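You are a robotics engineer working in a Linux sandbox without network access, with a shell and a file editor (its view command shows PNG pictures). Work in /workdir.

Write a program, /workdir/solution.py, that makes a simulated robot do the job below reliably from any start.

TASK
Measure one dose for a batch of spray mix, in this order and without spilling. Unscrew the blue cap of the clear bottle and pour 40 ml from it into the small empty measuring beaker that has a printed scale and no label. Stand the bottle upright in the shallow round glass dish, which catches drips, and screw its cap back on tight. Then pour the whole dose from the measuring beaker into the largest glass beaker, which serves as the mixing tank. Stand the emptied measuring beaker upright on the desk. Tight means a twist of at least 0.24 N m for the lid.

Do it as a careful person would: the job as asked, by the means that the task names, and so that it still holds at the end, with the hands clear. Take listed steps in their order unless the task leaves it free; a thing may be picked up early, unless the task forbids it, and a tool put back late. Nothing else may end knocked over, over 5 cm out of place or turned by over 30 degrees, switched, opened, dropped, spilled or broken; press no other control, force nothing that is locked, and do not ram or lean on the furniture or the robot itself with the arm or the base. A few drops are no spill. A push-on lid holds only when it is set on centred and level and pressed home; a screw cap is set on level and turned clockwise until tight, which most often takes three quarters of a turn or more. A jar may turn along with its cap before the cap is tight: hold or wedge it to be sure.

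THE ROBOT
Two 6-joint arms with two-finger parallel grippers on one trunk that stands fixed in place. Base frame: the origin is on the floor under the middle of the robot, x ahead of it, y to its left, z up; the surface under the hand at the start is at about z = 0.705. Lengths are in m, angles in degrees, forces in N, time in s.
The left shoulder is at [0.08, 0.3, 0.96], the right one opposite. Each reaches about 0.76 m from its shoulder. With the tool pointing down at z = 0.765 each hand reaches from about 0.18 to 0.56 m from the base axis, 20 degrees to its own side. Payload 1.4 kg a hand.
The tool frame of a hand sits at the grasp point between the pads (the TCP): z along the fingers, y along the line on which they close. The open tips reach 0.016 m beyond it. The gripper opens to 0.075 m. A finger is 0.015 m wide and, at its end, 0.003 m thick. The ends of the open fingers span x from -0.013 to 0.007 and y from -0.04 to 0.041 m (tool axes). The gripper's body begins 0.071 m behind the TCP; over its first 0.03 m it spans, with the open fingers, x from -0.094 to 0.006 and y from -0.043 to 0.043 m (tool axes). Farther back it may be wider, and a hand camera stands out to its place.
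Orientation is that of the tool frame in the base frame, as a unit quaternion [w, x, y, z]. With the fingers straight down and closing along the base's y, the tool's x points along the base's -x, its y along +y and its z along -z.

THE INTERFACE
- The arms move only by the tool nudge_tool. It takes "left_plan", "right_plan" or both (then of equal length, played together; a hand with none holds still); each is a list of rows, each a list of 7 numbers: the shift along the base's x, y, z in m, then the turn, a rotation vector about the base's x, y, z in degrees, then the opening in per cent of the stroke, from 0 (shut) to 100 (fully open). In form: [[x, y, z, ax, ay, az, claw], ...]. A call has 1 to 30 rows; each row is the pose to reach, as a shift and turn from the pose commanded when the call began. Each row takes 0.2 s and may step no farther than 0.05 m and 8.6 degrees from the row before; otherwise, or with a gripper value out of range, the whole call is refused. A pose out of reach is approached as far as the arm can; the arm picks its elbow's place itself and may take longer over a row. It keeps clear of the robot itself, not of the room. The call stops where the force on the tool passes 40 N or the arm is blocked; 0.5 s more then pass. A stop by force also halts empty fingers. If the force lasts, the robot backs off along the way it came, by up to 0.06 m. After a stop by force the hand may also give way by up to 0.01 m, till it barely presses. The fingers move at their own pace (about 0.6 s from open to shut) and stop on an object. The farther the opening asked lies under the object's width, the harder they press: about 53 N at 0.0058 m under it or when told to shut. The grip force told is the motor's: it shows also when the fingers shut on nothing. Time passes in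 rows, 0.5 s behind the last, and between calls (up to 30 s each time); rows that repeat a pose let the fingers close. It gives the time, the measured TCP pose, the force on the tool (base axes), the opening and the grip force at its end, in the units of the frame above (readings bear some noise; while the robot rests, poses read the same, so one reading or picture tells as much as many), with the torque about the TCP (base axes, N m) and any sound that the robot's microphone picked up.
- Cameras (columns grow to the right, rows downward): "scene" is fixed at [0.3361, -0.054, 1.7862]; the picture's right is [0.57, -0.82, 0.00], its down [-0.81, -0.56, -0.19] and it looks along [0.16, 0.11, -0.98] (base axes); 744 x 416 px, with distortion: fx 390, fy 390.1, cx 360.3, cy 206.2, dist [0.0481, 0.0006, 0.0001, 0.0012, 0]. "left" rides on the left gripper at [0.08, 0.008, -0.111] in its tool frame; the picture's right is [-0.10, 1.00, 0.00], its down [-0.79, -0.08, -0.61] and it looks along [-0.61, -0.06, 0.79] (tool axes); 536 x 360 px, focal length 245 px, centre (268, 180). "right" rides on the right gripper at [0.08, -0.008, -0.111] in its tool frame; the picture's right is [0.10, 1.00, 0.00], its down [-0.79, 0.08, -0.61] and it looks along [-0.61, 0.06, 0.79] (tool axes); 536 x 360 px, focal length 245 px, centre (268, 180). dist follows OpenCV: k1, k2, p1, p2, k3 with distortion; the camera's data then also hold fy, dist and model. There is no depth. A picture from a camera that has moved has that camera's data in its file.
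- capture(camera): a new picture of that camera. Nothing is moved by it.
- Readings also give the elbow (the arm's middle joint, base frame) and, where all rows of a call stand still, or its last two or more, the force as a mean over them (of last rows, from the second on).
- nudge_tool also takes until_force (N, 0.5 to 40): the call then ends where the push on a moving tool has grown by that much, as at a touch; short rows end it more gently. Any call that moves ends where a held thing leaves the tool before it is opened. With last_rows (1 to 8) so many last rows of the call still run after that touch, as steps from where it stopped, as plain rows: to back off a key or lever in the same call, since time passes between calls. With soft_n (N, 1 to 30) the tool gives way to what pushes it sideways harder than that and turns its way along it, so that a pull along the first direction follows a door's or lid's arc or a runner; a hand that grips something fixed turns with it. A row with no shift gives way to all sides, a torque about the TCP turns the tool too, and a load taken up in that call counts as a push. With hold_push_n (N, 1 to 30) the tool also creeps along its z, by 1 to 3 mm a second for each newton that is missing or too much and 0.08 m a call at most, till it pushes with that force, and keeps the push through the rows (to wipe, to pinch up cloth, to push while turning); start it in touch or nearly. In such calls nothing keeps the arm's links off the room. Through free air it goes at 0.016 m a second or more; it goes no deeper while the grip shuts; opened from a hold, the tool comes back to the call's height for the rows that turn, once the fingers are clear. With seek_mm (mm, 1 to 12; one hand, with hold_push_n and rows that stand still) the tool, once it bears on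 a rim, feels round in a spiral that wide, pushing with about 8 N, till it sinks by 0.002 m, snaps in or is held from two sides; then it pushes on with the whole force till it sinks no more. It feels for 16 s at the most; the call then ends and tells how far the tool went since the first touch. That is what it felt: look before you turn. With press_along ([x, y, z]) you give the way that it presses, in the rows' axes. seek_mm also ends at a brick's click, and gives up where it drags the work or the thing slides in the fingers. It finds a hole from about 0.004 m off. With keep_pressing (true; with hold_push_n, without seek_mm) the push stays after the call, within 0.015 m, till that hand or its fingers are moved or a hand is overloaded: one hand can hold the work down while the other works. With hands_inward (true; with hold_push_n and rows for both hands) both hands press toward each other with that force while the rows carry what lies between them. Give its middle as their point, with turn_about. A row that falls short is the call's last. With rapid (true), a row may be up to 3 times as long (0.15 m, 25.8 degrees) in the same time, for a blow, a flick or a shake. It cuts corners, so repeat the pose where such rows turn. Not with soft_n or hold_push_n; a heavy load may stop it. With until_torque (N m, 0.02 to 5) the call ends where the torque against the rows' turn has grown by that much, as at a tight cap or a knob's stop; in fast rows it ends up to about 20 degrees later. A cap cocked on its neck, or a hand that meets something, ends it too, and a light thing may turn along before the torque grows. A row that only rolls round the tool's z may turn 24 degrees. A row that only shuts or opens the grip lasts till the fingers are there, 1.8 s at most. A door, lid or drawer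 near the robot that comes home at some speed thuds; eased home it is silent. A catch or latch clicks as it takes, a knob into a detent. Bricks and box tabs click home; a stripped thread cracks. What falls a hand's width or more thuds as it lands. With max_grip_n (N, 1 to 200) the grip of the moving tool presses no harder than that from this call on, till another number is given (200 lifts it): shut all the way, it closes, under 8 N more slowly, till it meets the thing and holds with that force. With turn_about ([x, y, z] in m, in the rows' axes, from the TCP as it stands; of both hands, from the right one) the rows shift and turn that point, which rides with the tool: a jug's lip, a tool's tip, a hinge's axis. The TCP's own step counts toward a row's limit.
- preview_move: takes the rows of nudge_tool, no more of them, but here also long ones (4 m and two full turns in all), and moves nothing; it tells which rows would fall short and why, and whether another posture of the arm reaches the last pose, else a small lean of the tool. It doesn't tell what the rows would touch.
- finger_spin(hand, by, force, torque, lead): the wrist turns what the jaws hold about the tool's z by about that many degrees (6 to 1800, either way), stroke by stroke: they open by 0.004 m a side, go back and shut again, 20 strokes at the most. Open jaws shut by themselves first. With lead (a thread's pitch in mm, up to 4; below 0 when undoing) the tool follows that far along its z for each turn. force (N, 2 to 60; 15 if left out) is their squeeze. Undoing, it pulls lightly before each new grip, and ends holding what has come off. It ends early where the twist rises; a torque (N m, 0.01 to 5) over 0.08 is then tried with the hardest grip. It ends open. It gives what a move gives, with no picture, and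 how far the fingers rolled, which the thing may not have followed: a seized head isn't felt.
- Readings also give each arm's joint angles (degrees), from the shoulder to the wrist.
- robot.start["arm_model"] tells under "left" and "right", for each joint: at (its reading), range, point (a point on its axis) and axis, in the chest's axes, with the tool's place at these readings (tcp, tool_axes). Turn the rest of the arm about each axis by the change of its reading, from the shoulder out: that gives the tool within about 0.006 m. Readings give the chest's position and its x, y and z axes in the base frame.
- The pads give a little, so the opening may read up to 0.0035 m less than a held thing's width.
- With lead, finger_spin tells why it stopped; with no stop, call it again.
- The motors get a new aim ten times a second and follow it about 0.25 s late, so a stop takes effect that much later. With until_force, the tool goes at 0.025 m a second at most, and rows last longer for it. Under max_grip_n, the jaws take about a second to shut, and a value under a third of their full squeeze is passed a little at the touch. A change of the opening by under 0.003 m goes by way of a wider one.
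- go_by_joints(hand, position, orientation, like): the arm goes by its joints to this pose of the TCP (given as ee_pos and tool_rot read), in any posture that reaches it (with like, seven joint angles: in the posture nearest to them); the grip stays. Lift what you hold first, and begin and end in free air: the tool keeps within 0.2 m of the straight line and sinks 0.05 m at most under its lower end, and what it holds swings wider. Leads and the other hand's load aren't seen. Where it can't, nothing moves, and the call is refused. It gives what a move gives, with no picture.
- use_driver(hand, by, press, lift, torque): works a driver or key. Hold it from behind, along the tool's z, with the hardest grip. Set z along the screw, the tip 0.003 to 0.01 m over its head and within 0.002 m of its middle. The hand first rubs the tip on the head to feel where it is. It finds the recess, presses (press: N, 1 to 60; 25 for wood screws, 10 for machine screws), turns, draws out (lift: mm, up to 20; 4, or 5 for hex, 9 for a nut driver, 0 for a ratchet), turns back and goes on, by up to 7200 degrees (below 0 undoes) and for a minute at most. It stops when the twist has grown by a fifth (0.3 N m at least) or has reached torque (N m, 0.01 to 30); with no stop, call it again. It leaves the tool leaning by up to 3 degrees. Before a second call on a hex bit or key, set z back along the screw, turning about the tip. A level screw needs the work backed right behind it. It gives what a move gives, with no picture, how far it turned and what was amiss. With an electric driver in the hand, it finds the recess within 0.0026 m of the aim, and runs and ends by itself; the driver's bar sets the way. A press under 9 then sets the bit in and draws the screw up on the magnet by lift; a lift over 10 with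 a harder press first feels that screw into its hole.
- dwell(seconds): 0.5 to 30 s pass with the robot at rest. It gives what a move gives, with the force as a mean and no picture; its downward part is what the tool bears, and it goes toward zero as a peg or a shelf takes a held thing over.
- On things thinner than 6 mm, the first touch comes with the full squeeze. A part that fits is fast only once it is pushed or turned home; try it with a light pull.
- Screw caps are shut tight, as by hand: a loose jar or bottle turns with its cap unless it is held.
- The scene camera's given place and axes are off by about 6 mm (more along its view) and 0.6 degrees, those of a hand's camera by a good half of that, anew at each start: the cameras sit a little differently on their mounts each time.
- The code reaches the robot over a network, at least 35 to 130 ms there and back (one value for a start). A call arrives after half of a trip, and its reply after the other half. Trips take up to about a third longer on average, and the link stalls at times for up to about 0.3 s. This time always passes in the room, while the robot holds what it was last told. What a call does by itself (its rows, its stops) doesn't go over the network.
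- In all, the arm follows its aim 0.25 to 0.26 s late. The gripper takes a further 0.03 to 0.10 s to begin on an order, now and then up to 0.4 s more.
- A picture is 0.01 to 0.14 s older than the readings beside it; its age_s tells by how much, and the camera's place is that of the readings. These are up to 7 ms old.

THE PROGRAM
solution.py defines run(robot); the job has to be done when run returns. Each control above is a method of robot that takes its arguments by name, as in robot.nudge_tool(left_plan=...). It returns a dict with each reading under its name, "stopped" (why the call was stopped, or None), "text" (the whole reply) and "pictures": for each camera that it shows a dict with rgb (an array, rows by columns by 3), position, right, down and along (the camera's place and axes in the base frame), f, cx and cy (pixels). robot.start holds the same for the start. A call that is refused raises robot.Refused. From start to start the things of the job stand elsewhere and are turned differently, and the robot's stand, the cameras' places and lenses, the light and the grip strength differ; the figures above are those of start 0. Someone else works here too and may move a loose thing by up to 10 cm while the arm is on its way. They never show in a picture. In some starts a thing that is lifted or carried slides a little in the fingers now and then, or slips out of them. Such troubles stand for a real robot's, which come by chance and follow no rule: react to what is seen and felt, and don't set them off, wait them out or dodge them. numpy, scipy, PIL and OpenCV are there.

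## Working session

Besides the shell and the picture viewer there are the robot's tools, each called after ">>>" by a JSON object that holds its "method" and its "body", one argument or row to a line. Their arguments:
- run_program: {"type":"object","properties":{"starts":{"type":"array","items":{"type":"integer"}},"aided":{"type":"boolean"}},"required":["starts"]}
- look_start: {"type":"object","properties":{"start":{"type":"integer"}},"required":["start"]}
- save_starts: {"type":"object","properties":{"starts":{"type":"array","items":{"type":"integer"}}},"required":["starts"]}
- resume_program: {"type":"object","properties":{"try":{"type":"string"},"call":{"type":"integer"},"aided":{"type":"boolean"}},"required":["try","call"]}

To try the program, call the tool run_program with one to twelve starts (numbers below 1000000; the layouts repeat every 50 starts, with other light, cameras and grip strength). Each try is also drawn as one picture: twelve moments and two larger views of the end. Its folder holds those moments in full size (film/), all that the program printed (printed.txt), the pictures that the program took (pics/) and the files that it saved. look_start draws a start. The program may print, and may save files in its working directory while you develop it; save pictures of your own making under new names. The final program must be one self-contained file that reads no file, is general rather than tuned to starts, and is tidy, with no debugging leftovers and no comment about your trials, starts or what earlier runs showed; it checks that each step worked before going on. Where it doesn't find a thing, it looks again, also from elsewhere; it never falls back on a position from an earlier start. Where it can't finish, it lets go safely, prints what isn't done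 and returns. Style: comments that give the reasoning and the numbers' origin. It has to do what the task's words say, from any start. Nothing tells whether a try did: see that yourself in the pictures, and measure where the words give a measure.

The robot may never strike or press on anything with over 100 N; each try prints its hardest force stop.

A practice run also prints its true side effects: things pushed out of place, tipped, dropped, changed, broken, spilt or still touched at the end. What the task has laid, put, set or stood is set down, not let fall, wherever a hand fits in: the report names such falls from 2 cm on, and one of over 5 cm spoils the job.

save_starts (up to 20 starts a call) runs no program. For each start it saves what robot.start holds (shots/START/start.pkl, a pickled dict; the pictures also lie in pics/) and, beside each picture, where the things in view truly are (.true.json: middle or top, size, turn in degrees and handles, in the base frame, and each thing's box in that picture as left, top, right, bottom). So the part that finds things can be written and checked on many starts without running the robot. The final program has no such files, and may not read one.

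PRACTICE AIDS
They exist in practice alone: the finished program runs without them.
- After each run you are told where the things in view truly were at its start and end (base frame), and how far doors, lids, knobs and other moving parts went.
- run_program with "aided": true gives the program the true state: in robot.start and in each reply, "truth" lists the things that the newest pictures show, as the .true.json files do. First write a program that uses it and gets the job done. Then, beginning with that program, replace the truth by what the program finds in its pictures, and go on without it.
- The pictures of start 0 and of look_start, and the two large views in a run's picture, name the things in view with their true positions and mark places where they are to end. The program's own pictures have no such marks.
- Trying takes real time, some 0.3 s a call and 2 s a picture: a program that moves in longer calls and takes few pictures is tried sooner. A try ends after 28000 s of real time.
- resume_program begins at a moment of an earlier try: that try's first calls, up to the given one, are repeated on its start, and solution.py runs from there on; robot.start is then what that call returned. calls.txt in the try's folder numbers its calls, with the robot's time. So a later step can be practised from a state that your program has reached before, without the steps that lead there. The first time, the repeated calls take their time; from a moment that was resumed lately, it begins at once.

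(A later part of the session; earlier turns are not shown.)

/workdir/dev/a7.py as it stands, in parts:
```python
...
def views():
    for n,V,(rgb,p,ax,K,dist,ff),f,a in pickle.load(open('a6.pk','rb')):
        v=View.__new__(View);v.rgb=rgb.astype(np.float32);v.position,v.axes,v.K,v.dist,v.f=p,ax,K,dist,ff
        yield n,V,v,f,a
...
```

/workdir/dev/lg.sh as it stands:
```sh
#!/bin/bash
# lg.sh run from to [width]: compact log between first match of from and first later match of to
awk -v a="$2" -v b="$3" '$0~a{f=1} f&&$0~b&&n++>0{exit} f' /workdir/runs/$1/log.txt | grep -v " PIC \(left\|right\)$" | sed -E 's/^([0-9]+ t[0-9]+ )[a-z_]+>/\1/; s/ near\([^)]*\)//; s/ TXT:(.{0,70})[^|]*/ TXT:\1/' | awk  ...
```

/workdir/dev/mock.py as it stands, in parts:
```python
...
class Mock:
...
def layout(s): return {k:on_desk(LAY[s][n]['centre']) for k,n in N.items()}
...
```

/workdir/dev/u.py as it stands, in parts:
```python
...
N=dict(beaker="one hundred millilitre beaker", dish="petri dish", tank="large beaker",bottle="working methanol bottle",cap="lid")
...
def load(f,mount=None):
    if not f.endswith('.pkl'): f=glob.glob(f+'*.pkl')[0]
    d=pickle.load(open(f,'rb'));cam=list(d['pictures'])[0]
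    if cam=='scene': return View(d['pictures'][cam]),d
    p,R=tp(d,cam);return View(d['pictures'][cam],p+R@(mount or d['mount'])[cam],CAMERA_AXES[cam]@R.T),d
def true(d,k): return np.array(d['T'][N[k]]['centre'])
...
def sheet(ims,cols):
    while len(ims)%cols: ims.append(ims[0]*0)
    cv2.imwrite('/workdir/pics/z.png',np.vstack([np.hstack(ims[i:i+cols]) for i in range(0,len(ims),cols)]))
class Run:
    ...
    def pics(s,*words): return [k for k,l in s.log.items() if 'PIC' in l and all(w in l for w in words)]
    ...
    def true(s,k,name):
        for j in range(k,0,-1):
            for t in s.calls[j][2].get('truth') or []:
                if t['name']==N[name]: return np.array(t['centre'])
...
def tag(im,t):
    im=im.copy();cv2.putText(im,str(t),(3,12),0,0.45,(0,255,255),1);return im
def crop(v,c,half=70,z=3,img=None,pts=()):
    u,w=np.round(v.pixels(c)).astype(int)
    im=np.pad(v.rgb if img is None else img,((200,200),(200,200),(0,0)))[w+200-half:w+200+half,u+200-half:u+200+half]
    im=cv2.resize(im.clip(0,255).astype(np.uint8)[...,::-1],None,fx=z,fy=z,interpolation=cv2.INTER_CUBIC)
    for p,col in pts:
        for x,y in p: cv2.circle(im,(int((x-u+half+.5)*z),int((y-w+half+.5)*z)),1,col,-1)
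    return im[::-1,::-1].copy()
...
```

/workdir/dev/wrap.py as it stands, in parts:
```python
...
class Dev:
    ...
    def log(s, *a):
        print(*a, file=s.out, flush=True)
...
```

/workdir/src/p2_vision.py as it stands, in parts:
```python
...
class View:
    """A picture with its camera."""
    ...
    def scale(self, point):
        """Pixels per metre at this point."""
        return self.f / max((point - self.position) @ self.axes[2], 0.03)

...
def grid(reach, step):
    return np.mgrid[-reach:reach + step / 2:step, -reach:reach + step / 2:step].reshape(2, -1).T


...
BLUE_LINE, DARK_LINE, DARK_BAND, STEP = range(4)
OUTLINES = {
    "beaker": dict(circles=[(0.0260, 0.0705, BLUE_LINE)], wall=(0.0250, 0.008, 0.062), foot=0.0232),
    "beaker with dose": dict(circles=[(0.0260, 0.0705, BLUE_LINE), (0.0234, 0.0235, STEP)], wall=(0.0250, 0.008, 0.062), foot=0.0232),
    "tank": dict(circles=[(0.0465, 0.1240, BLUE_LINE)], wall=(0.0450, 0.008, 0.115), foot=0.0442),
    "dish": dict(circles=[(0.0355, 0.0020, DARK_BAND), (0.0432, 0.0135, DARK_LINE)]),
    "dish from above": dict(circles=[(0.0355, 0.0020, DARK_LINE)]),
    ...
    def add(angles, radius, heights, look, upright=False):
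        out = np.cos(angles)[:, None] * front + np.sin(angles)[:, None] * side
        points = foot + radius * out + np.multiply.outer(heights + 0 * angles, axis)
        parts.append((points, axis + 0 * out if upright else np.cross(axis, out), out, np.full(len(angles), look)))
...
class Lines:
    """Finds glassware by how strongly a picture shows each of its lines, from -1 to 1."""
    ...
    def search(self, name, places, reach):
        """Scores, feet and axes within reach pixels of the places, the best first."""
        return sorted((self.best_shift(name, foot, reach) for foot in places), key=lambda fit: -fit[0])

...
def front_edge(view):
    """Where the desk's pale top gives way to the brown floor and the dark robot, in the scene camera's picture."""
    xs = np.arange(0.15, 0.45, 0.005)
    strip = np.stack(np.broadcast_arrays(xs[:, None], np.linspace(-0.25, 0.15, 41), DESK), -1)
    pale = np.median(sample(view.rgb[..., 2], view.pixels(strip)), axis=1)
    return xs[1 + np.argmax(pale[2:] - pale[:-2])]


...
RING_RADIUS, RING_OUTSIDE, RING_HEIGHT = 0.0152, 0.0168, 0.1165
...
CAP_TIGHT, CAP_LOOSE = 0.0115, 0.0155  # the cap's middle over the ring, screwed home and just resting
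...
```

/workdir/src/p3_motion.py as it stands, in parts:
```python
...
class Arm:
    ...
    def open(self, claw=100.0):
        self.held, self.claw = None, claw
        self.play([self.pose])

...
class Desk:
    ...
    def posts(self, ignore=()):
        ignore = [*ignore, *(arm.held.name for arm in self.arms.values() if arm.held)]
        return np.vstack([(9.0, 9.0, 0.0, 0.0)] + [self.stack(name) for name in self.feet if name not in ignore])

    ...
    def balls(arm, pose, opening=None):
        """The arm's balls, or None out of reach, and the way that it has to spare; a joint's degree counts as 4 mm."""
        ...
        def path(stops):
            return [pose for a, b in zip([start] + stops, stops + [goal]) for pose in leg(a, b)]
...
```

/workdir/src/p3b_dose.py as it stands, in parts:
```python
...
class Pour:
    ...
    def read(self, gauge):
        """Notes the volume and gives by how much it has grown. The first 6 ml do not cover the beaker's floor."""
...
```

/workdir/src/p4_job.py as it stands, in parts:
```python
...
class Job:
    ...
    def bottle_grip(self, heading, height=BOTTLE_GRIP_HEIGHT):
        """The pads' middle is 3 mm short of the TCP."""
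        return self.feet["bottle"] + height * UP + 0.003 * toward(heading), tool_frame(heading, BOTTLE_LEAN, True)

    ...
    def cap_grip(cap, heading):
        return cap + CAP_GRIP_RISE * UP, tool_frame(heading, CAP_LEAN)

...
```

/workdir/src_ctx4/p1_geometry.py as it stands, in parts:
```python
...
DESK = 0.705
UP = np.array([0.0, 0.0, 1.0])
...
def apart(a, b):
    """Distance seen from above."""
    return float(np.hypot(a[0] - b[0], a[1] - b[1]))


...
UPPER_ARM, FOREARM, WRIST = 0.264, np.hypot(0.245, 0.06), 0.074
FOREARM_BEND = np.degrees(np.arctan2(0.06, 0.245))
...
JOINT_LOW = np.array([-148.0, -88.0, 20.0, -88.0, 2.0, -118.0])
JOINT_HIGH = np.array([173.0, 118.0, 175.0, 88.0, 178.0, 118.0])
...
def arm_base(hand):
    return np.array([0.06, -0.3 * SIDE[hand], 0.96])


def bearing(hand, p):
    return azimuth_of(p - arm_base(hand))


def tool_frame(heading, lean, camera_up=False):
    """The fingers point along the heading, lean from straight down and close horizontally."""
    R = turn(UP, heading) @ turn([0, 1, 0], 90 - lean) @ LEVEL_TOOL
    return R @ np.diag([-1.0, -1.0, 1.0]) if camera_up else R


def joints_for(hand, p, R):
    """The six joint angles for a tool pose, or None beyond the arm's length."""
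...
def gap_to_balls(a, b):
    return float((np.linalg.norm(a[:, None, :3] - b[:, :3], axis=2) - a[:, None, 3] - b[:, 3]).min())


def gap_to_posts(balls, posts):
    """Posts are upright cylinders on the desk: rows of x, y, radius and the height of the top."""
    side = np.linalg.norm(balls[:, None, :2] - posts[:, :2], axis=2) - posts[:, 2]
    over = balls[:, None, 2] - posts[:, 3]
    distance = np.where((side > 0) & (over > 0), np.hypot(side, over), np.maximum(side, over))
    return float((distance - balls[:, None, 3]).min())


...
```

```bash
cd /workdir/dev; cat > e5.py <<'E'
from u import *
import os,re
for name in sorted(os.listdir('/workdir/runs')):
    if name[:3]<'014' or not os.path.exists('/workdir/runs/%s/views.pkl'%name): continue
    r=Run(name); out=[]
    for k,l in r.log.items():
        if '>relax' in l and k+1<len(r.calls) and r.true(k,'bottle') is not None:
            h='right' if 'right_plan' in r.calls[k][1] else 'left'; n='bottle' if h=='right' else 'beaker'
            j=k-1
            while h+'_ee_pos' not in r.calls[j][2]: j-=1
            out.append('%s d%.0f up%.0f fall%.0f op%.0f'%(l.split()[2][:5],1000*r.calls[k][1][h+'_plan'][-1][2],1000*(r.calls[k][2][h+'_ee_pos'][2]-r.calls[j][2][h+'_ee_pos'][2]),1000*(r.true(k,n)-r.true(k+1,n))[2],1000*(r.calls[k+1][2][h+'_ee_pos'][2]-r.calls[k][2][h+'_ee_pos'][2])))
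    print(name[:3],name[9:].ljust(3),' | '.join(out[:5]))
E
python e5.py | tail -30; dev=1; ./lg.sh 018_start118 "stand_in_dish>put_down" "seat_cap" 170 | head -30
```

```text
014 1   uncap d5 up0 fall1 op0 | recap d14 up1 fall0 op2 | retur d7 up1 fall2 op1 | retur d0 up-0 fall1 op2 | stand d9 up0 fall1 op-0
014 14  uncap d3 up0 fall1 op0 | recap d4 up0 fall1 op0 | recap d8 up1 fall1 op-0 | retur d5 up1 fall2 op1 | retur d6 up1 fall1 op1
014 15  uncap d3 up0 fall1 op0 | recap d10 up0 fall1 op-0 | retur d10 up0 fall2 op-1 | retur d-2 up0 fall1 op-0 | stand d6 up0 fall1 op-1
014 16  uncap d-2 up-0 fall1 op0 | recap d7 up9 fall11 op7 | retur d15 up5 fall5 op6 | retur d24 up4 fall2 op4
014 17  uncap d3 up0 fall1 op0 | recap d-6 up-1 fall1 op0 | retur d9 up2 fall2 op1 | retur d20 up3 fall1 op-0 | stand d7 up0 fall0 op-0
014 50  uncap d1 up0 fall1 op-0 | recap d-5 up-2 fall1 op-0 | retur d8 up1 fall2 op-1 | retur d17 up2 fall1 op-0 | stand d6 up0 fall2 op-1
014 53  uncap d1 up0 fall1 op1 | recap d-2 up-2 fall1 op2 | recap d11 up1 fall1 op1 | retur d2 up0 fall1 op0 | retur d17 up2 fall1 op-0
014 8   uncap d1 up-0 fall1 op0 | recap d17 up7 fall7 op6 | retur d15 up7 fall7 op5 | retur d19 up2 fall1 op8 | stand d6 up-0 fall1 op-0
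015 14  uncap d3 up0 fall1 op0 | recap d4 up0 fall1 op0 | let_g d7 up1 fall2 op-1 | stand d13 up1 fall1 op-1
016 14  uncap d3 up0 fall1 op0 | recap d4 up0 fall1 op0
017 1   uncap d4 up0 fall1 op0 | uncap d1 up-0 fall2 op1
017 14  uncap d2 up0 fall1 op0
017 17  uncap d3 up0 fall1 op0
017 8   uncap d2 up-0 fall1 op0
018 102 uncap d5 up0 fall1 op-0 | recap d5 up0 fall1 op2 | retur d4 up1 fall1 op0 | retur d9 up1 fall1 op-2
018 103 
018 104 uncap d2 up-0 fall1 op-0 | recap d0 up0 fall1 op1 | retur d7 up1 fall1 op-0 | retur d10 up2 fall1 op-1 | stand d7 up0 fall0 op-0
018 105 uncap d1 up0 fall1 op-0 | recap d1 up0 fall1 op0 | retur d8 up1 fall2 op0 | retur d9 up2 fall1 op-1 | stand d6 up-0 fall0 op-1
018 106 
018 109 uncap d4 up0 fall1 op0 | recap d8 up0 fall1 op-1 | recap d9 up0 fall1 op-0 | recap d3 up0 fall1 op-0 | recap d9 up0 fall1 op-0
018 110 uncap d2 up0 fall1 op0 | recap d7 up0 fall1 op1 | retur d6 up1 fall1 op0 | retur d1 up0 fall1 op-0 | stand d7 up1 fall1 op-0
018 111 uncap d3 up0 fall1 op-0 | recap d-4 up-1 fall1 op1 | retur d6 up1 fall1 op1 | retur d15 up2 fall1 op0 | stand d10 up0 fall1 op-1
018 112 uncap d2 up0 fall1 op0 | uncap d-12 up-2 fall35 op0
018 116 uncap d2 up0 fall1 op-0 | recap d20 up10 fall58 op5 | give_ d11 up1 fall0 op1
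018 118 uncap d3 up0 fall1 op0 | recap d-3 up-3 fall3 op2 | retur d8 up1 fall1 op-1 | retur d24 up2 fall1 op-1 | stand d7 up0 fall1 op-0
018 119 uncap d1 up0 fall1 op0 | recap d21 up1 fall2 op1 | retur d5 up0 fall1 op-0 | retur d-6 up-3 fall1 op-0 | stand d6 up0 fall2 op-0

150 t183 put_down>lower_to_touch>settle R1 d(0,0,-12) r(0,0,0) c0 ->(509,-422,790) F(-3,1,-0) M(-4,6,3) o64.3  |B(511,-419,790) t1 y-176
151 t184 put_down>lower_to_touch R1 d(0,-0,-6) r(0,0,-0) c0 ->(510,-422,784) F(-5,4,1) M(-3,8,-1) o64.3  |B(512,-419,784) t1 y-177
152 t185 put_down>lower_to_touch R1 d(-0,-0,-6) r(0,0,0) c0 ->(509,-422,779) F(-4,3,0) M(-7,5,2) o64.3  |B(512,-419,778) t1 y-177
153 t186 put_down>lower_to_touch R1 d(0,-1,-6) r(-0,-0,0) c0 ->(511,-423,776) F(-4,4,-0) M(1,6,1) o64.3  |B(514,-420,776) t1 y-177
154 t186 put_down>lower_to_touch R1 d(-2,1,-6) r(-0,0,0) c0 ->(512,-423,776) F(-2,2,2) M(-10,16,0) o64.3 
155 t187 put_down>lower_to_touch R1 d(-3,1,-6) r(-0,1,0) c0 ->(513,-423,775) F(-0,-1,2) M(-14,13,4) o64.3 
156 t188 put_down>lower_to_touch>shift R1 d(0,0,11) r(0,0,0) c0 ->(513,-423,776) F(4,-6,-2) M(-11,8,-2) o64.3  {plan_station (360,-160) 105 -115}
157 t191 slide_dish R8 d(-30,54,-1) r(-1,0,8) c0 ->(483,-368,775) F(4,-5,-5) M(-1,-4,0) o64.3  |B(485,-366,776) t1 y-169 |D(487,-372,712) t0 y48
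158 t193 slide_dish R8 d(-31,53,0) r(-1,-0,10) c0 ->(452,-318,774) F(4,-4,-6) M(1,5,-1) o64.3  |B(455,-317,776) t0 y-159 |D(458,-324,712) t0 y58
159 t195 slide_dish R8 d(-30,56,2) r(0,-0,10) c0 ->(420,-261,773) F(4,-4,-6) M(2,-2,-1) o64.3  |B(424,-262,776) t0 y-149 |D(427,-268,712) t0 y68
160 t197 slide_dish R7 d(-30,52,2) r(1,-1,11) c0 ->(389,-208,773) F(4,-2,-8) M(5,-2,-6) o64.3  |B(394,-211,776) t0 y-137 |D(399,-217,712) t0 y76
161 t200 slide_dish R8 d(-30,52,3) r(1,-0,12) c0 ->(361,-158,778) F(0,-0,-4) M(7,-3,-6) o64.3  |B(366,-163,781) t1 y-125 |D(371,-168,712) t0 y87
162 t200 slide_dish R1 d(-1,2,-3) r(-0,0,0) c0 ->(360,-156,778) F(0,-0,-2) M(3,0,5) o64.3  |B(365,-161,781) t1 y-125 |D(370,-166,712) t0 y87
163 t201 straighten_bottle>relax R1 d(-1,-5,-3) r(-1,-1,0) c0 ->(359,-159,774) F(0,0,-3) M(5,4,-3) o64.3  |B(364,-163,778) t1 y-124
164 t202 straighten_bottle>open R1 d(0,0,0) r(0,0,0) c100 ->(358,-158,776) F(1,-0,-2) M(-10,-7,4) o75.1  |B(365,-164,775) t0 y-124
165 t203 straighten_bottle>grip_bottle>settle R1 d(2,1,1) r(1,0,0) c100 ->(359,-156,779) F(-1,-1,-2) M(-9,0,7) o75.1 
166 t204 straighten_bottle>grip_bottle>settle R1 d(1,-0,-2) r(-0,0,-0) c100 ->(361,-157,780) F(-6,2,4) M(-3,-3,-5) o75.1  {fit_ring -> (359.0,-163.2,820.5) ax(0,1,57)}
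168 t205 straighten_bottle>grip_bottle>settle R1 d(-3,-3,-10) r(-0,0,0) c100 ->(360,-158,773) F(-2,0,4) M(-4,11,3) o75.1 
169 t206 straighten_bottle>grip_bottle>settle R1 d(-2,-2,-3) r(-0,0,0) c100 ->(358,-159,770) F(-1,2,3) M(0,0,-4) o75.1 
170 t207 straighten_bottle>grip_bottle>shut_on R1 d(0,0,0) r(0,0,0) c0 ->(358,-159,770) F(-1,2,3) M(-11,-1,2) o64.0  {fit_ring -> (359.8,-164.9,820.7) ax(-0,1,57)}
172 t210 seat_cap>travel L8 d(-170,-210,101) r(-25,-22,-10) c0 ->(357,-176,894) F(2,-2,-0) M(4,1,-6) o32.2  |L(363,-168,874) t9 y179
```

```bash
cd /workdir/dev; cat sc.py; ls ../shots | tr '\n' ' '; python - <<'E'
import pickle
S=pickle.load(open('/workdir/dev/scenes.pk','rb'));print(len(S),[s[0] for s in S]); print(S[0][2].keys() if isinstance(S[0][2],dict) else S[0][2][:1])
E
ls ../shots/150 ../shots/150/pics; head -c 600 ../shots/150/pics/000_scene.true.json; nproc
```

```text
import sys,pickle,time
for _f in ('p1_geometry','p2_vision','p3_motion','p3b_dose','p4_job'): exec(compile(open('/workdir/src/%s.py'%_f).read(),_f,'exec'))
S=pickle.load(open('/workdir/dev/scenes.pk','rb'))
_s=Lines.search;LAST={}
def search(self,name,places,reach):
    o=_s(self,name,places,reach);LAST[name.split()[0]]=o;return o
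Lines.search=search
for name,pic,T in S:
    j=Job.__new__(Job);j.feet={};v=View(pic);t=time.time();j.desk=Desk({});j.desk.front=front_edge(v);out=['fr %.0f'%(1000*(j.desk.front-T['beaker'][0]+.15))]
    for k in ('bottle','dish','tank','beaker'):
        try:
            j.find_from_above(v,k);e=apart(j.feet[k],T[k])*1000
            sc='' if k=='bottle' else ' %.2f/%.2f'%(max([s for s,f,a in LAST[k] if apart(f,T[k])<.035]+[0]),max(s for s,f,a in LAST[k] if apart(f,T[k])>.05))
            out.append('%s %.0f%s%s'%(k[:2],e,sc,' BAD' if e>30 else ''))
        except Trouble: out.append(k+' NONE')
    if 'v' in sys.argv or any('BAD' in o or 'NONE' in o for o in out) or abs(float(out[0][3:]))>20: print(name[-12:],*out,'%.1fs'%(time.time()-t),sep=' | ')
0 1 10 11 12 13 14 15 150 151 152 153 154 155 156 157 158 159 16 160 161 162 163 164 165 166 167 168 169 17 18 19 2 3 4 5 6 7 8 9 34 ['s0', 's1', 's2', 's3', 's4', 's5', 's6', 's7', 's8', 's9', 's10', 's11', 's12', 's13', 's14', 's15', 's16', 's17', 's18', 's19', '009_start52', '009_start55', '009_start58', '009_start59', '009_start62', '009_start64', '009_start65', '009_start67', '009_start68', '009_start69', '010_start0', '010_start7', '010_start12', '010_start18']
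dict_keys(['beaker', 'dish', 'tank', 'bottle', 'cap'])
../shots/150:
pics
start.pkl

../shots/150/pics:
000_left.json
000_left.png
000_left.true.json
000_right.json
000_right.png
000_right.true.json
000_scene.json
000_scene.png
000_scene.true.json
{"time_s": 0.0, "things": [{"name": "working methanol bottle", "centre": [0.432, -0.111, 0.771], "size": [0.066, 0.066, 0.133], "yaw": 156.0, "tilt": 0, "foot_top_z": [0.705, 0.838], "box": [400, 140, 438, 187]}, {"name": "one hundred millilitre beaker", "centre": [0.45, -0.02, 0.741], "size": [0.056, 0.053, 0.072], "yaw": -90.0, "tilt": 0, "foot_top_z": [0.705, 0.777], "box": [374, 178, 405, 218]}, {"name": "petri dish", "centre": [0.538, -0.164, 0.712], "size": [0.088, 0.088, 0.014], "yaw": 2.0, "tilt": 0, "foot_top_z": [0.705, 0.719], "box": [360, 107, 403, 149]}, {"name": "large beaker", "2
```

```bash
cd /workdir/dev; cat > mkscenes.py <<'E'
from u import *
import os,json
S=[s for s in pickle.load(open('scenes.pk','rb')) if s[0][0]=='s' and len(s[0])<4 or s[0][:3] in('009','010')]
seen={int(s[0].split('start')[1]) for s in S if s[0][0]=='0'}
for n in sorted(os.listdir('../shots'),key=int):
    if int(n)<50: continue
    d=pickle.load(open('../shots/%s/start.pkl'%n,'rb')); th=json.load(open('../shots/%s/pics/000_scene.true.json'%n))['things']
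    T={k:np.array(t['centre']) for k in N for t in th if t['name']==N[k]}
    S.append(('s'+n,d['pictures']['scene'],T))
for name in sorted(os.listdir('../runs')):
    if name[:3]<'011' or not os.path.exists('../runs/%s/rec.pkl'%name): continue
    n=int(name.split('start')[1])
    if n in seen: continue
    r=Run(name); ks=r.pics('survey','scene')
    if not ks or r.true(ks[0],'bottle') is None: continue
    seen.add(n)
    S.append((name,r.calls[ks[0]][2]['pictures']['scene'],{k:r.true(ks[0],k) for k in N}))
pickle.dump(S,open('scenes.pk','wb')); print(len(S),[ (s[0],[k for k in N if s[2].get(k) is None]) for s in S if any(s[2].get(k) is None for k in N)])
ims=[]
for name,pic,T in S:
    if T.get('dish') is None: continue
    ims.append(tag(crop(View(pic),T['dish'],26,2)[::-1,::-1],name.replace('_start','/')))
sheet(ims,13)
E
python mkscenes.py; nproc
```

```text
84 []
2
```

View /workdir/pics/z.png

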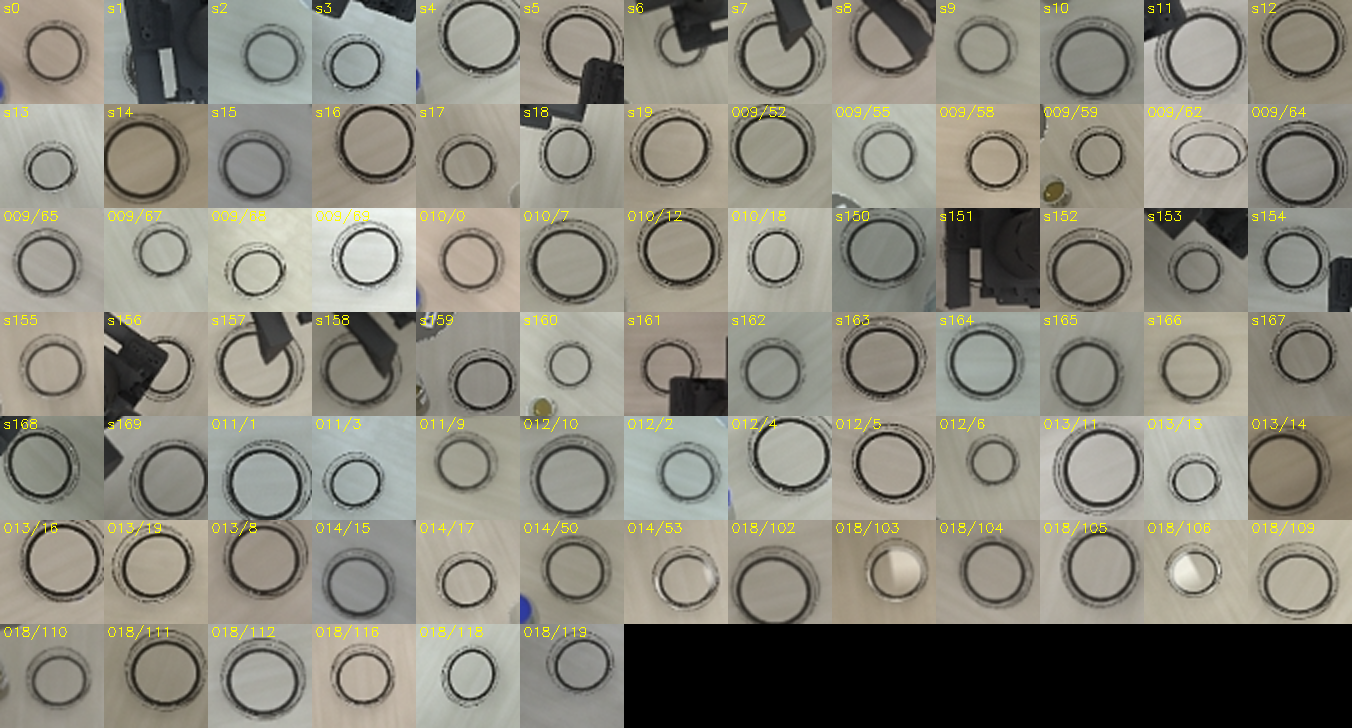

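```bash
cd /workdir/dev; cat > e6.py <<'E'
import sys,pickle,time
for _f in ('p1_geometry','p2_vision','p3_motion','p3b_dose','p4_job'): exec(compile(open('/workdir/src/%s.py'%_f).read(),_f,'exec'))
S=pickle.load(open('/workdir/dev/scenes.pk','rb'))
OUTLINES['A']=dict(circles=[(0.0355, 0.0020, DARK_LINE)])
OUTLINES['B']=dict(circles=[(0.0355, 0.0020, DARK_LINE),(0.0432,0.0135,DARK_LINE)])
OUTLINES['C']=dict(circles=[(0.0432,0.0135,DARK_LINE)])
res=[]
for name,pic,T in S:
    if name in('s1','s151'): continue
    v=View(pic);front=front_edge(v);L=Lines(v)
    places = [np.array([0.46 + x, y, DESK]) for x, y in grid(0.6, 0.04) if abs(x) < 0.26]
    places=[p for p in places if apart(p,arm_base('right'))<0.7 and p[0]>front-0.005 and apart(p,T['bottle'])>0.055]
    row=[]
    for k in 'ABC':
        o=L.search(k,places,int(np.ceil(0.025*v.scale(np.array([.45,0,DESK])))))
        row+=[max([s for s,f,a in o if apart(f,T['dish'])<.035]+[0]),max(s for s,f,a in o if apart(f,T['dish'])>.05)]
    res.append((name,row))
res.sort(key=lambda r:r[1][0]-r[1][1])
for n,r in res[:14]: print(n[-12:].ljust(13),' '.join('%.2f/%.2f '%(r[i],r[i+1]) for i in (0,2,4)))
a=np.array([r for n,r in res if n[0]=='0']);print(np.round(np.sort(a,0)[[0,1,2,3,-3,-2,-1]],2).tolist())
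E
python e6.py
```

```text
018_start106  0.37/0.31  0.30/0.15  0.33/0.23 
s6            0.40/0.27  0.23/0.16  0.20/0.26 
018_start103  0.36/0.22  0.32/0.16  0.31/0.22 
s156          0.40/0.25  0.22/0.12  0.15/0.22 
s8            0.47/0.24  0.25/0.13  0.24/0.16 
014_start53   0.47/0.23  0.35/0.17  0.28/0.22 
s13           0.55/0.30  0.33/0.20  0.12/0.23 
s161          0.52/0.27  0.22/0.16  0.16/0.28 
013_start13   0.55/0.29  0.34/0.19  0.13/0.26 
s158          0.48/0.18  0.36/0.15  0.24/0.17 
s5            0.54/0.23  0.37/0.12  0.21/0.19 
s17           0.64/0.32  0.39/0.18  0.18/0.22 
s2            0.63/0.30  0.38/0.17  0.12/0.22 
012_start2    0.63/0.30  0.38/0.17  0.14/0.27 
[[0.36000001430511475, 0.15000000596046448, 0.20000000298023224, 0.10000000149011612, 0.05999999865889549, 0.14000000059604645], [0.3700000047683716, 0.15000000596046448, 0.23000000417232513, 0.10000000149011612, 0.07000000029802322, 0.14000000059604645], [0.4699999988079071, 0.1599999964237213, 0.30000001192092896, 0.10000000149011612, 0.09000000357627869, 0.15000000596046448], [0.5, 0.1599999964237213, 0.30000001192092896, 0.10000000149011612, 0.09000000357627869, 0.1599999964237213], [0.6899999976158142, 0.28999999165534973, 0.46000000834465027, 0.1899999976158142, 0.3100000023841858, 0.30000001192092896], [0.699999988079071, 0.30000001192092896, 0.46000000834465027, 0.20000000298023224, 0.33000001311302185, 0.3100000023841858], [0.699999988079071, 0.3100000023841858, 0.4699999988079071, 0.2199999988079071, 0.4000000059604645, 0.3499999940395355]]
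```

```bash
cd /workdir/dev; cat mock.py | cut -c1-220; cat c8.py | cut -c1-250
```

```text
"""Kinematic mock: checks planning and flow for all layouts, with perfect vision."""
import sys,pickle,time,traceback
import numpy as np
for _f in ('p1_geometry','p2_vision','p3_motion','p3b_dose','p4_job'): exec(compile(open('/workdir/src/%s.py'%_f).read(),_f,'exec'))
N=dict(beaker="one hundred millilitre beaker", dish="petri dish", tank="large beaker",bottle="working methanol bottle")
LAY=pickle.load(open('/workdir/dev/lay.pk','rb'))
class Mock:
    class Refused(Exception): pass
    def __init__(s,T):
        s.T={k:v.copy() for k,v in T.items()};s.t=0;s.calls=0;s.pics=0;s.minspare=99;s.vol=0;s.low={}
        s.cmd={h:(np.array([.4,-.3*sd,.885]),tool_frame(0,0)) for h,sd in SIDE.items()};s.at=dict(s.cmd);s.op={h:.075 for h in SIDE};s.hold={h:None for h in SIDE}
        s.twist=0;s.capfree=False;s.start=s.reply();s.start['pictures']={h:None for h in SIDE}
    def reply(s,stopped=None):
        r=dict(stopped=stopped,time=s.t,text='')
        for h in SIDE:
            x,y,z,w=Rotation.from_matrix(s.at[h][1]).as_quat();r[h+'_ee_pos']=list(s.at[h][0]);r[h+'_tool_rot']=[w,x,y,z];r[h+'_opening']=s.op[h]
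        return r
    def capture(s,camera): s.pics+=1;return {'pictures':{camera:None}}
    def ring(s):
        if s.hold['right']: p,R=s.at['right'];return p+R@(s.hold['right'][1]+RING_HEIGHT*s.hold['right'][2])
        return s.T['bottle']+RING_HEIGHT*UP
    def nudge_tool(s,**kw):
        s.calls+=1;stop=None
        for h in SIDE:
            rows=kw.get(h+'_plan')
            if not rows: continue
            assert len(rows)<=30;p0,R0=prev=s.cmd[h]
            for r in rows:
                pose=(p0+r[:3],from_rotvec(r[3:6])@R0)
                assert strides(prev,pose,.05,8.6)<=1,('row too long',r)
                q=joints_for(h,*pose);sp=-99 if q is None else np.min([q-JOINT_LOW,JOINT_HIGH-q]);s.minspare=min(s.minspare,sp)
                if h=='left' and s.hold[h] and s.hold[h][0]=='cap' and not s.capfree:
                    s.twist+=rotvec(pose[1]@prev[1].T)[2]
                    if s.twist<0 and 'until_torque' in kw: s.twist=0;stop='torque';pose=prev;break
                prev=pose;s.t+=.2
            s.cmd[h]=prev;p,R=prev;p=p.copy()
            if h=='left' and s.capfree and s.job.in_dish and (s.ring()+CAP_LOOSE*UP-p-R@s.hold[h][1])[2]>0: p=p+(s.ring()+CAP_LOOSE*UP-p-R@s.hold[h][1]);s.cmd[h]=(p,R);s.capfree=False
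            elif s.hold[h] and s.hold[h][0]=='cap' and s.twist>290 and rows[-1][2]>.02: s.capfree=True
            if s.hold[h] and s.hold[h][0]!='cap':
                f=p+R@s.hold[h][1];fl=DESK+(.004 if apart(f,s.T['dish'])<.012 or s.job.in_dish and s.hold[h][0]=='bottle' else 0);p[2]+=max(0,fl-f[2]);s.T[s.hold[h][0]]=p+R@s.hold[h][1]
                if s.job.in_dish and h=='right': s.T['dish']=on_desk(f)
            s.at[h]=(p,R);c=rows[-1][6]
            if c>0: s.hold[h]=None;s.op[h]=.075*c/100
            elif not s.hold[h]:
                s.t+=.8
                n='bottle' if h=='right' else 'cap' if apart(p,s.T['bottle'])<.02 else 'beaker'
                s.op[h]=WIDTHS[n]-.002;s.hold[h]=(n,(s.T.get(n,s.ring()+CAP_LOOSE*UP)-p)@R,UP@R)
            if h=='right' and s.hold[h]: D=max(1e-6,8*(angle_between(R@s.hold[h][2],UP)-86.5)-s.vol);s.vol+=D-(D**-.5+.12)**-2
        s.t+=.5
        return s.reply(stop)
M=None
class FV:
    def __init__(s,pic,position=None,axes=None): s.position=position
    def behind(s,*a): return False
class FL:
    def __init__(s,v,h=None): pass
    def bottle_axis(s,n): return UP
    def find(s,name,near,r): name=name.split()[0]; return (.6 if apart(near,M.T[name])<r+.01 else 0),M.T[name].copy(),UP
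    def refine(s,name,f,a): return (.6 if apart(f,M.T[name])<.01 else 0),M.T[name].copy(),UP
class FG(Gauge):
    faintness=0.1
    def __init__(s,v,rim,axis): s.rim,s.axis=rim,axis
    def volume(s): return M.vol if M.vol>8 and not M.job.beaker_home else None
View,Lines,Gauge=FV,FL,FG
camera_place=lambda h,p: CAMERA_PLACE[h]
fit_cap=lambda v,near,r,shape,axis=UP: M.ring()+CAP_TIGHT*UP
fit_ring=lambda v,near,r,axis=UP,cap=None: (M.ring(),axis)
cap_from_side=lambda v,near,r,ax=UP: M.at['left'][0]+M.at['left'][1]@M.hold['left'][1] if M.hold['left'] else M.ring()+CAP_LOOSE*UP
def survey(self):
    for arm in (self.left,self.right): arm.follow([self.aside(arm)])
    self.feet.update({k:v.copy() for k,v in M.T0.items()});places=np.array(list(self.feet.values()))
    self.desk.back=max(M.T0['beaker'][0]+.15,places[:,0].max()+.075);self.desk.wall=min(Desk.WALL_Y,places[:,1].min()-.28);self.desk.front=M.T0['beaker'][0]-.15
Job.survey=survey
def ffa(self,view,name,near=None): self.feet[name]=M.T[name].copy()
Job.find_from_above=ffa;Job.sightings=lambda *a: []
_init=Job.__init__
def init(self,r): _init(self,r);r.job=self
Job.__init__=init
_roomiest=roomiest;LOG=[]
def roomiest(options,room,**kw):
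    t=time.time();o=_roomiest(options,room,**kw);who=sys._getframe(1).f_code.co_qualname.replace('Job.','').replace('.<locals>','').replace('Desk.','')
    LOG.append((who,None if o is None else room(o),time.time()-t,o));return o
def one(T0,T=None,verbose=False):
    global M
    M=Mock(T or T0);M.T0=T0;LOG.clear();import io,contextlib;out=io.StringIO();t=time.time()
    with contextlib.redirect_stdout(out):
        try: run(M)
        except Exception: print(traceback.format_exc()[-700:])
    worst={}
    for w,r,dt,o in LOG:
        if r is not None and not w.endswith('.room'): worst[w]=min(worst.get(w,1),r)
    st=M.job.station
    txt=out.getvalue().replace('The job is done.','').replace('The measuring beaker holds ','').replace('\n',' ')
    dv=[o for w,r,dt,o in LOG if w=='stand_in_dish.plan' and o is not None and not np.isscalar(o)]
    if dv: txt+=' dv%.2f'%apart(dv[0][0],T0['dish'])
    return txt,'t%.0f c%d p%d cpu%.0f spare%.0f'%(M.t,M.calls,M.pics,time.time()-t,M.minspare)+(' W(%.2f,%.2f) drag%.2f'%(*st[0][:2],apart(st[0],T0['dish'])) if st else '')+' '+' '.join('%s:%.0f'%(w,r*1000) for w,r in wo
def layout(s): return {k:on_desk(LAY[s][n]['centre']) for k,n in N.items()}
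if __name__=='__main__':
    for s in map(int,sys.argv[1:]) if sys.argv[1:] else range(20): print(s,*one(layout(s)),flush=True)
from u import *
import os,re
def stretch(q): return UPPER_ARM+FOREARM-abs(UPPER_ARM+FOREARM*np.exp(1j*np.radians(q[2]-FOREARM_BEND)))
for n in sorted(n for n in os.listdir('/workdir/runs') if n[:3] in ('014','017','018')):
    r=Run(n);L=open('/workdir/runs/%s/log.txt'%n).read()
    st=re.findall(r'plan_station (\S+) (\S+) (\S+)',L)
    if not st: continue
    S=[];E=[]
    for k,l in r.log.items():
        if ('grip_cap>shut_on' in l or 'regrip_cap>twist' in l) and 'unscrew' in l:
            d=r.calls[k][2];q=joints_for('left',*tp(d,'left'));S.append(1e3*stretch(q) if q is not None else -1)
            if 'shut_on' in l: E.append(tp(d,'left')[0]-r.true(k,'cap')-.004*UP)
    spot=np.r_[np.array(eval(st[0][0]))/1e3,DESK];first=float(st[0][2]);cap=spot+.133*UP
    pl=[1e3*stretch(joints_for('left',cap,tool_frame(first+30*k,45))) for k in range(3)]
    print(n,st[0],'sweep %.0f roff %.0f'%(first-bearing('left',spot),float(st[0][1])-bearing('right',spot)),'planned',np.round(pl),'min real %.0f'%min(S),'err',(np.mean(E,0)*1e3).round())
```

```bash
cd /workdir/dev; python c8.py | cut -c1-150 | tail -22; python - <<'E'
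import pickle,numpy as np
LAY=pickle.load(open('/workdir/dev/lay.pk','rb'))
N=dict(beaker="one hundred millilitre beaker", dish="petri dish", tank="large beaker",bottle="working methanol bottle")
for s in range(20): print(s,*['%s(%.0f,%.0f)'%(k[:2],*(1000*np.array(LAY[s][n]['centre'][:2]))) for k,n in N.items()])
E
```

```text
014_start1 ('(300,-200)', '103', '-122') sweep -58 roff 80 planned [ 41.  96. 112.] min real 19 err [-12. -25.  18.]
014_start14 ('(320,-100)', '118', '-107') sweep -50 roff 80 planned [132. 179. 186.] min real 114 err [ -3. -15.   6.]
014_start15 ('(400,-160)', '114', '-112') sweep -58 roff 92 planned [22. 78. 95.] min real 18 err [-2. -4.  5.]
014_start16 ('(406,-55)', '115', '-111') sweep -65 roff 80 planned [ 77. 142. 170.] min real 71 err [-2. -6.  2.]
014_start17 ('(335,-64)', '121', '-103') sweep -50 roff 80 planned [152. 199. 206.] min real 136 err [ -4. -14.   8.]
014_start50 ('(426,-109)', '108', '-113') sweep -65 roff 80 planned [ 29.  92. 118.] min real 8 err [ -3. -16.   5.]
014_start53 ('(353,-154)', '107', '-115') sweep -58 roff 81 planned [ 54. 110. 127.] min real 52 err [3. 4. 3.]
014_start8 ('(380,-140)', '107', '-119') sweep -65 roff 80 planned [ 33.  96. 122.] min real 42 err [-1.  5. -1.]
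017_start1 ('(360,-180)', '114', '-116') sweep -58 roff 92 planned [ 29.  84. 101.] min real 9 err [-10. -22.  18.]
017_start14 ('(320,-100)', '118', '-107') sweep -50 roff 80 planned [132. 179. 186.] min real 111 err [ -2. -13.   5.]
017_start17 ('(335,-65)', '121', '-103') sweep -50 roff 80 planned [151. 199. 205.] min real 133 err [ -4. -14.   9.]
017_start8 ('(400,-140)', '117', '-110') sweep -58 roff 92 planned [ 40.  94. 111.] min real 45 err [-0.  5. -0.]
018_start102 ('(380,-140)', '107', '-119') sweep -65 roff 80 planned [ 33.  96. 122.] min real 26 err [-0. -6.  1.]
018_start104 ('(400,-160)', '114', '-112') sweep -58 roff 92 planned [22. 78. 95.] min real 13 err [-1. -8.  9.]
018_start105 ('(440,-100)', '120', '-111') sweep -65 roff 92 planned [ 27.  89. 115.] min real 12 err [-2.  1.  4.]
018_start109 ('(420,-100)', '109', '-106') sweep -58 roff 80 planned [ 56. 112. 129.] min real 54 err [0. 4. 2.]
018_start110 ('(400,-120)', '120', '-109') sweep -58 roff 92 planned [ 54. 109. 126.] min real 48 err [-3. -5.  8.]
018_start111 ('(380,-160)', '116', '-113') sweep -58 roff 92 planned [ 35.  90. 107.] min real 23 err [ 9.  1. -1.]
018_start112 ('(420,-140)', '116', '-109') sweep -58 roff 92 planned [26. 82. 99.] min real 11 err [ -2. -12.  14.]
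018_start116 ('(420,-140)', '116', '-109') sweep -58 roff 92 planned [26. 82. 99.] min real 24 err [-2. -4.  7.]
018_start118 ('(360,-160)', '105', '-122') sweep -65 roff 80 planned [ 27.  91. 117.] min real 13 err [-5. -9. 11.]
018_start119 ('(360,-160)', '105', '-122') sweep -65 roff 80 planned [ 27.  91. 117.] min real 24 err [3. 5. 2.]
0 be(450,-20) di(538,-164) ta(352,159) bo(432,-111)
1 be(400,-70) di(470,-347) ta(434,245) bo(365,-266)
2 be(450,-20) di(518,-196) ta(373,81) bo(377,-258)
3 be(450,-20) di(519,-360) ta(411,226) bo(353,-150)
4 be(450,-20) di(523,-270) ta(450,195) bo(501,-131)
5 be(500,-20) di(574,-282) ta(529,263) bo(532,-117)
6 be(450,-20) di(491,-339) ta(368,189) bo(331,-131)
7 be(450,-20) di(423,-320) ta(512,293) bo(380,-157)
8 be(400,30) di(452,-323) ta(353,240) bo(297,-239)
9 be(500,-70) di(620,-172) ta(414,41) bo(446,-286)
10 be(450,-20) di(573,-115) ta(372,196) bo(380,-260)
11 be(450,-70) di(507,-299) ta(429,184) bo(387,-255)
12 be(500,-20) di(551,-127) ta(515,265) bo(417,-351)
13 be(450,-20) di(515,-172) ta(435,221) bo(372,-325)
14 be(400,-70) di(382,-191) ta(325,169) bo(362,-327)
15 be(450,-70) di(519,-224) ta(435,230) bo(485,-369)
16 be(500,30) di(526,-236) ta(561,191) bo(409,-57)
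17 be(450,30) di(507,-80) ta(494,334) bo(338,-65)
18 be(450,-70) di(511,-421) ta(368,174) bo(410,-231)
19 be(450,-20) di(538,-360) ta(475,288) bo(517,-186)
```

```bash
cd /workdir/dev; cat > e7.py <<'E'
import sys
sys.argv=sys.argv[:1]
from mock import *
def stretch(q): return -1 if q is None else 1000*(UPPER_ARM+FOREARM-abs(UPPER_ARM+FOREARM*np.exp(1j*np.radians(q[2]-FOREARM_BEND))))
T=layout(12); m=Mock(T); j=Job(m); j.feet.update(T); d=j.desk; d.back=T['beaker'][0]+.2
spot=np.array([.42,-.14,DESK]); j.feet['bottle']=spot; j.feet.pop('dish')
for off in (80,68,92):
  rp=j.bottle_grip(bearing('right',spot)+off); rb=d.balls(j.right,rp,0.064)[0]
  print('off',off,'right spare %.0f'%(1000*d.balls(j.right,rp)[1]))
  for sw in range(-70,41,15):
    h=bearing('left',spot)+sw; cap=spot+(RING_HEIGHT+CAP_TIGHT)*UP; out=[]
    for lean in (45,57):
        pose=j.cap_grip(cap,h)[0],tool_frame(h,lean); q=joints_for('left',*pose); b,sp=d.balls(j.left,pose,0.055)
        out.append('lean%d str %.0f lim %.0f'%(lean,stretch(q),np.min([q-JOINT_LOW,JOINT_HIGH-q]))+' posts %.0f other %.0f'%(1000*gap_to_posts(b,d.posts(ignore=['bottle'])),1000*gap_to_balls(b,rb)))
    print('  ',sw,*out,sep=' | ')
E
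python e7.py
```

```text
off 80 right spare 63Traceback (most recent call last):
  File "/workdir/dev/e7.py", line 14, in <module>
    out.append('lean%d str %.0f lim %.0f'%(lean,stretch(q),np.min([q-JOINT_LOW,JOINT_HIGH-q]))+' posts %.0f other %.0f'%(1000*gap_to_posts(b,d.posts(ignore=['bottle'])),1000*gap_to_balls(b,rb)))
                                                                   ~^~~~~~~~~~
TypeError: unsupported operand type(s) for -: 'NoneType' and 'float'
```

```bash
cd /workdir/dev; sed -i 's/        out.append(.lean/        if q is None: out.append("-"); continue\n&/' e7.py; python e7.py | cut -c1-140
```

```text
off 80 right spare 63
   | -70 | - | lean57 str 7 lim 12 posts 32 other 28
   | -55 | lean45 str 34 lim 36 posts 63 other 26 | lean57 str 60 lim 38 posts 33 other 32
   | -40 | lean45 str 65 lim 52 posts 74 other 32 | lean57 str 99 lim 49 posts 50 other 33
   | -25 | lean45 str 86 lim 61 posts 96 other 32 | lean57 str 126 lim 62 posts 77 other 36
   | -10 | lean45 str 97 lim 65 posts 103 other 24 | lean57 str 140 lim 70 posts 98 other 33
   | 5 | lean45 str 99 lim 66 posts 99 other 14 | lean57 str 142 lim 70 posts 100 other 28
   | 20 | lean45 str 90 lim 63 posts 96 other 4 | lean57 str 132 lim 67 posts 97 other 18
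   | 35 | lean45 str 73 lim 55 posts 95 other -7 | lean57 str 110 lim 53 posts 95 other 7
off 68 right spare 92
   | -70 | - | lean57 str 7 lim 12 posts 32 other 32
   | -55 | lean45 str 34 lim 36 posts 63 other 31 | lean57 str 60 lim 38 posts 33 other 32
   | -40 | lean45 str 65 lim 52 posts 74 other 33 | lean57 str 99 lim 49 posts 50 other 35
   | -25 | lean45 str 86 lim 61 posts 96 other 25 | lean57 str 126 lim 62 posts 77 other 33
   | -10 | lean45 str 97 lim 65 posts 103 other 16 | lean57 str 140 lim 70 posts 98 other 30
   | 5 | lean45 str 99 lim 66 posts 99 other 6 | lean57 str 142 lim 70 posts 100 other 20
   | 20 | lean45 str 90 lim 63 posts 96 other -5 | lean57 str 132 lim 67 posts 97 other 9
   | 35 | lean45 str 73 lim 55 posts 95 other -16 | lean57 str 110 lim 53 posts 95 other -2
off 92 right spare 38
   | -70 | - | lean57 str 7 lim 12 posts 32 other 23
   | -55 | lean45 str 34 lim 36 posts 63 other 19 | lean57 str 60 lim 38 posts 33 other 29
   | -40 | lean45 str 65 lim 52 posts 74 other 28 | lean57 str 99 lim 49 posts 50 other 32
   | -25 | lean45 str 86 lim 61 posts 96 other 32 | lean57 str 126 lim 62 posts 77 other 33
   | -10 | lean45 str 97 lim 65 posts 103 other 30 | lean57 str 140 lim 70 posts 98 other 35
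   | 5 | lean45 str 99 lim 66 posts 99 other 22 | lean57 str 142 lim 70 posts 100 other 32
   | 20 | lean45 str 90 lim 63 posts 96 other 12 | lean57 str 132 lim 67 posts 97 other 26
   | 35 | lean45 str 73 lim 55 posts 95 other 2 | lean57 str 110 lim 53 posts 95 other 16
```

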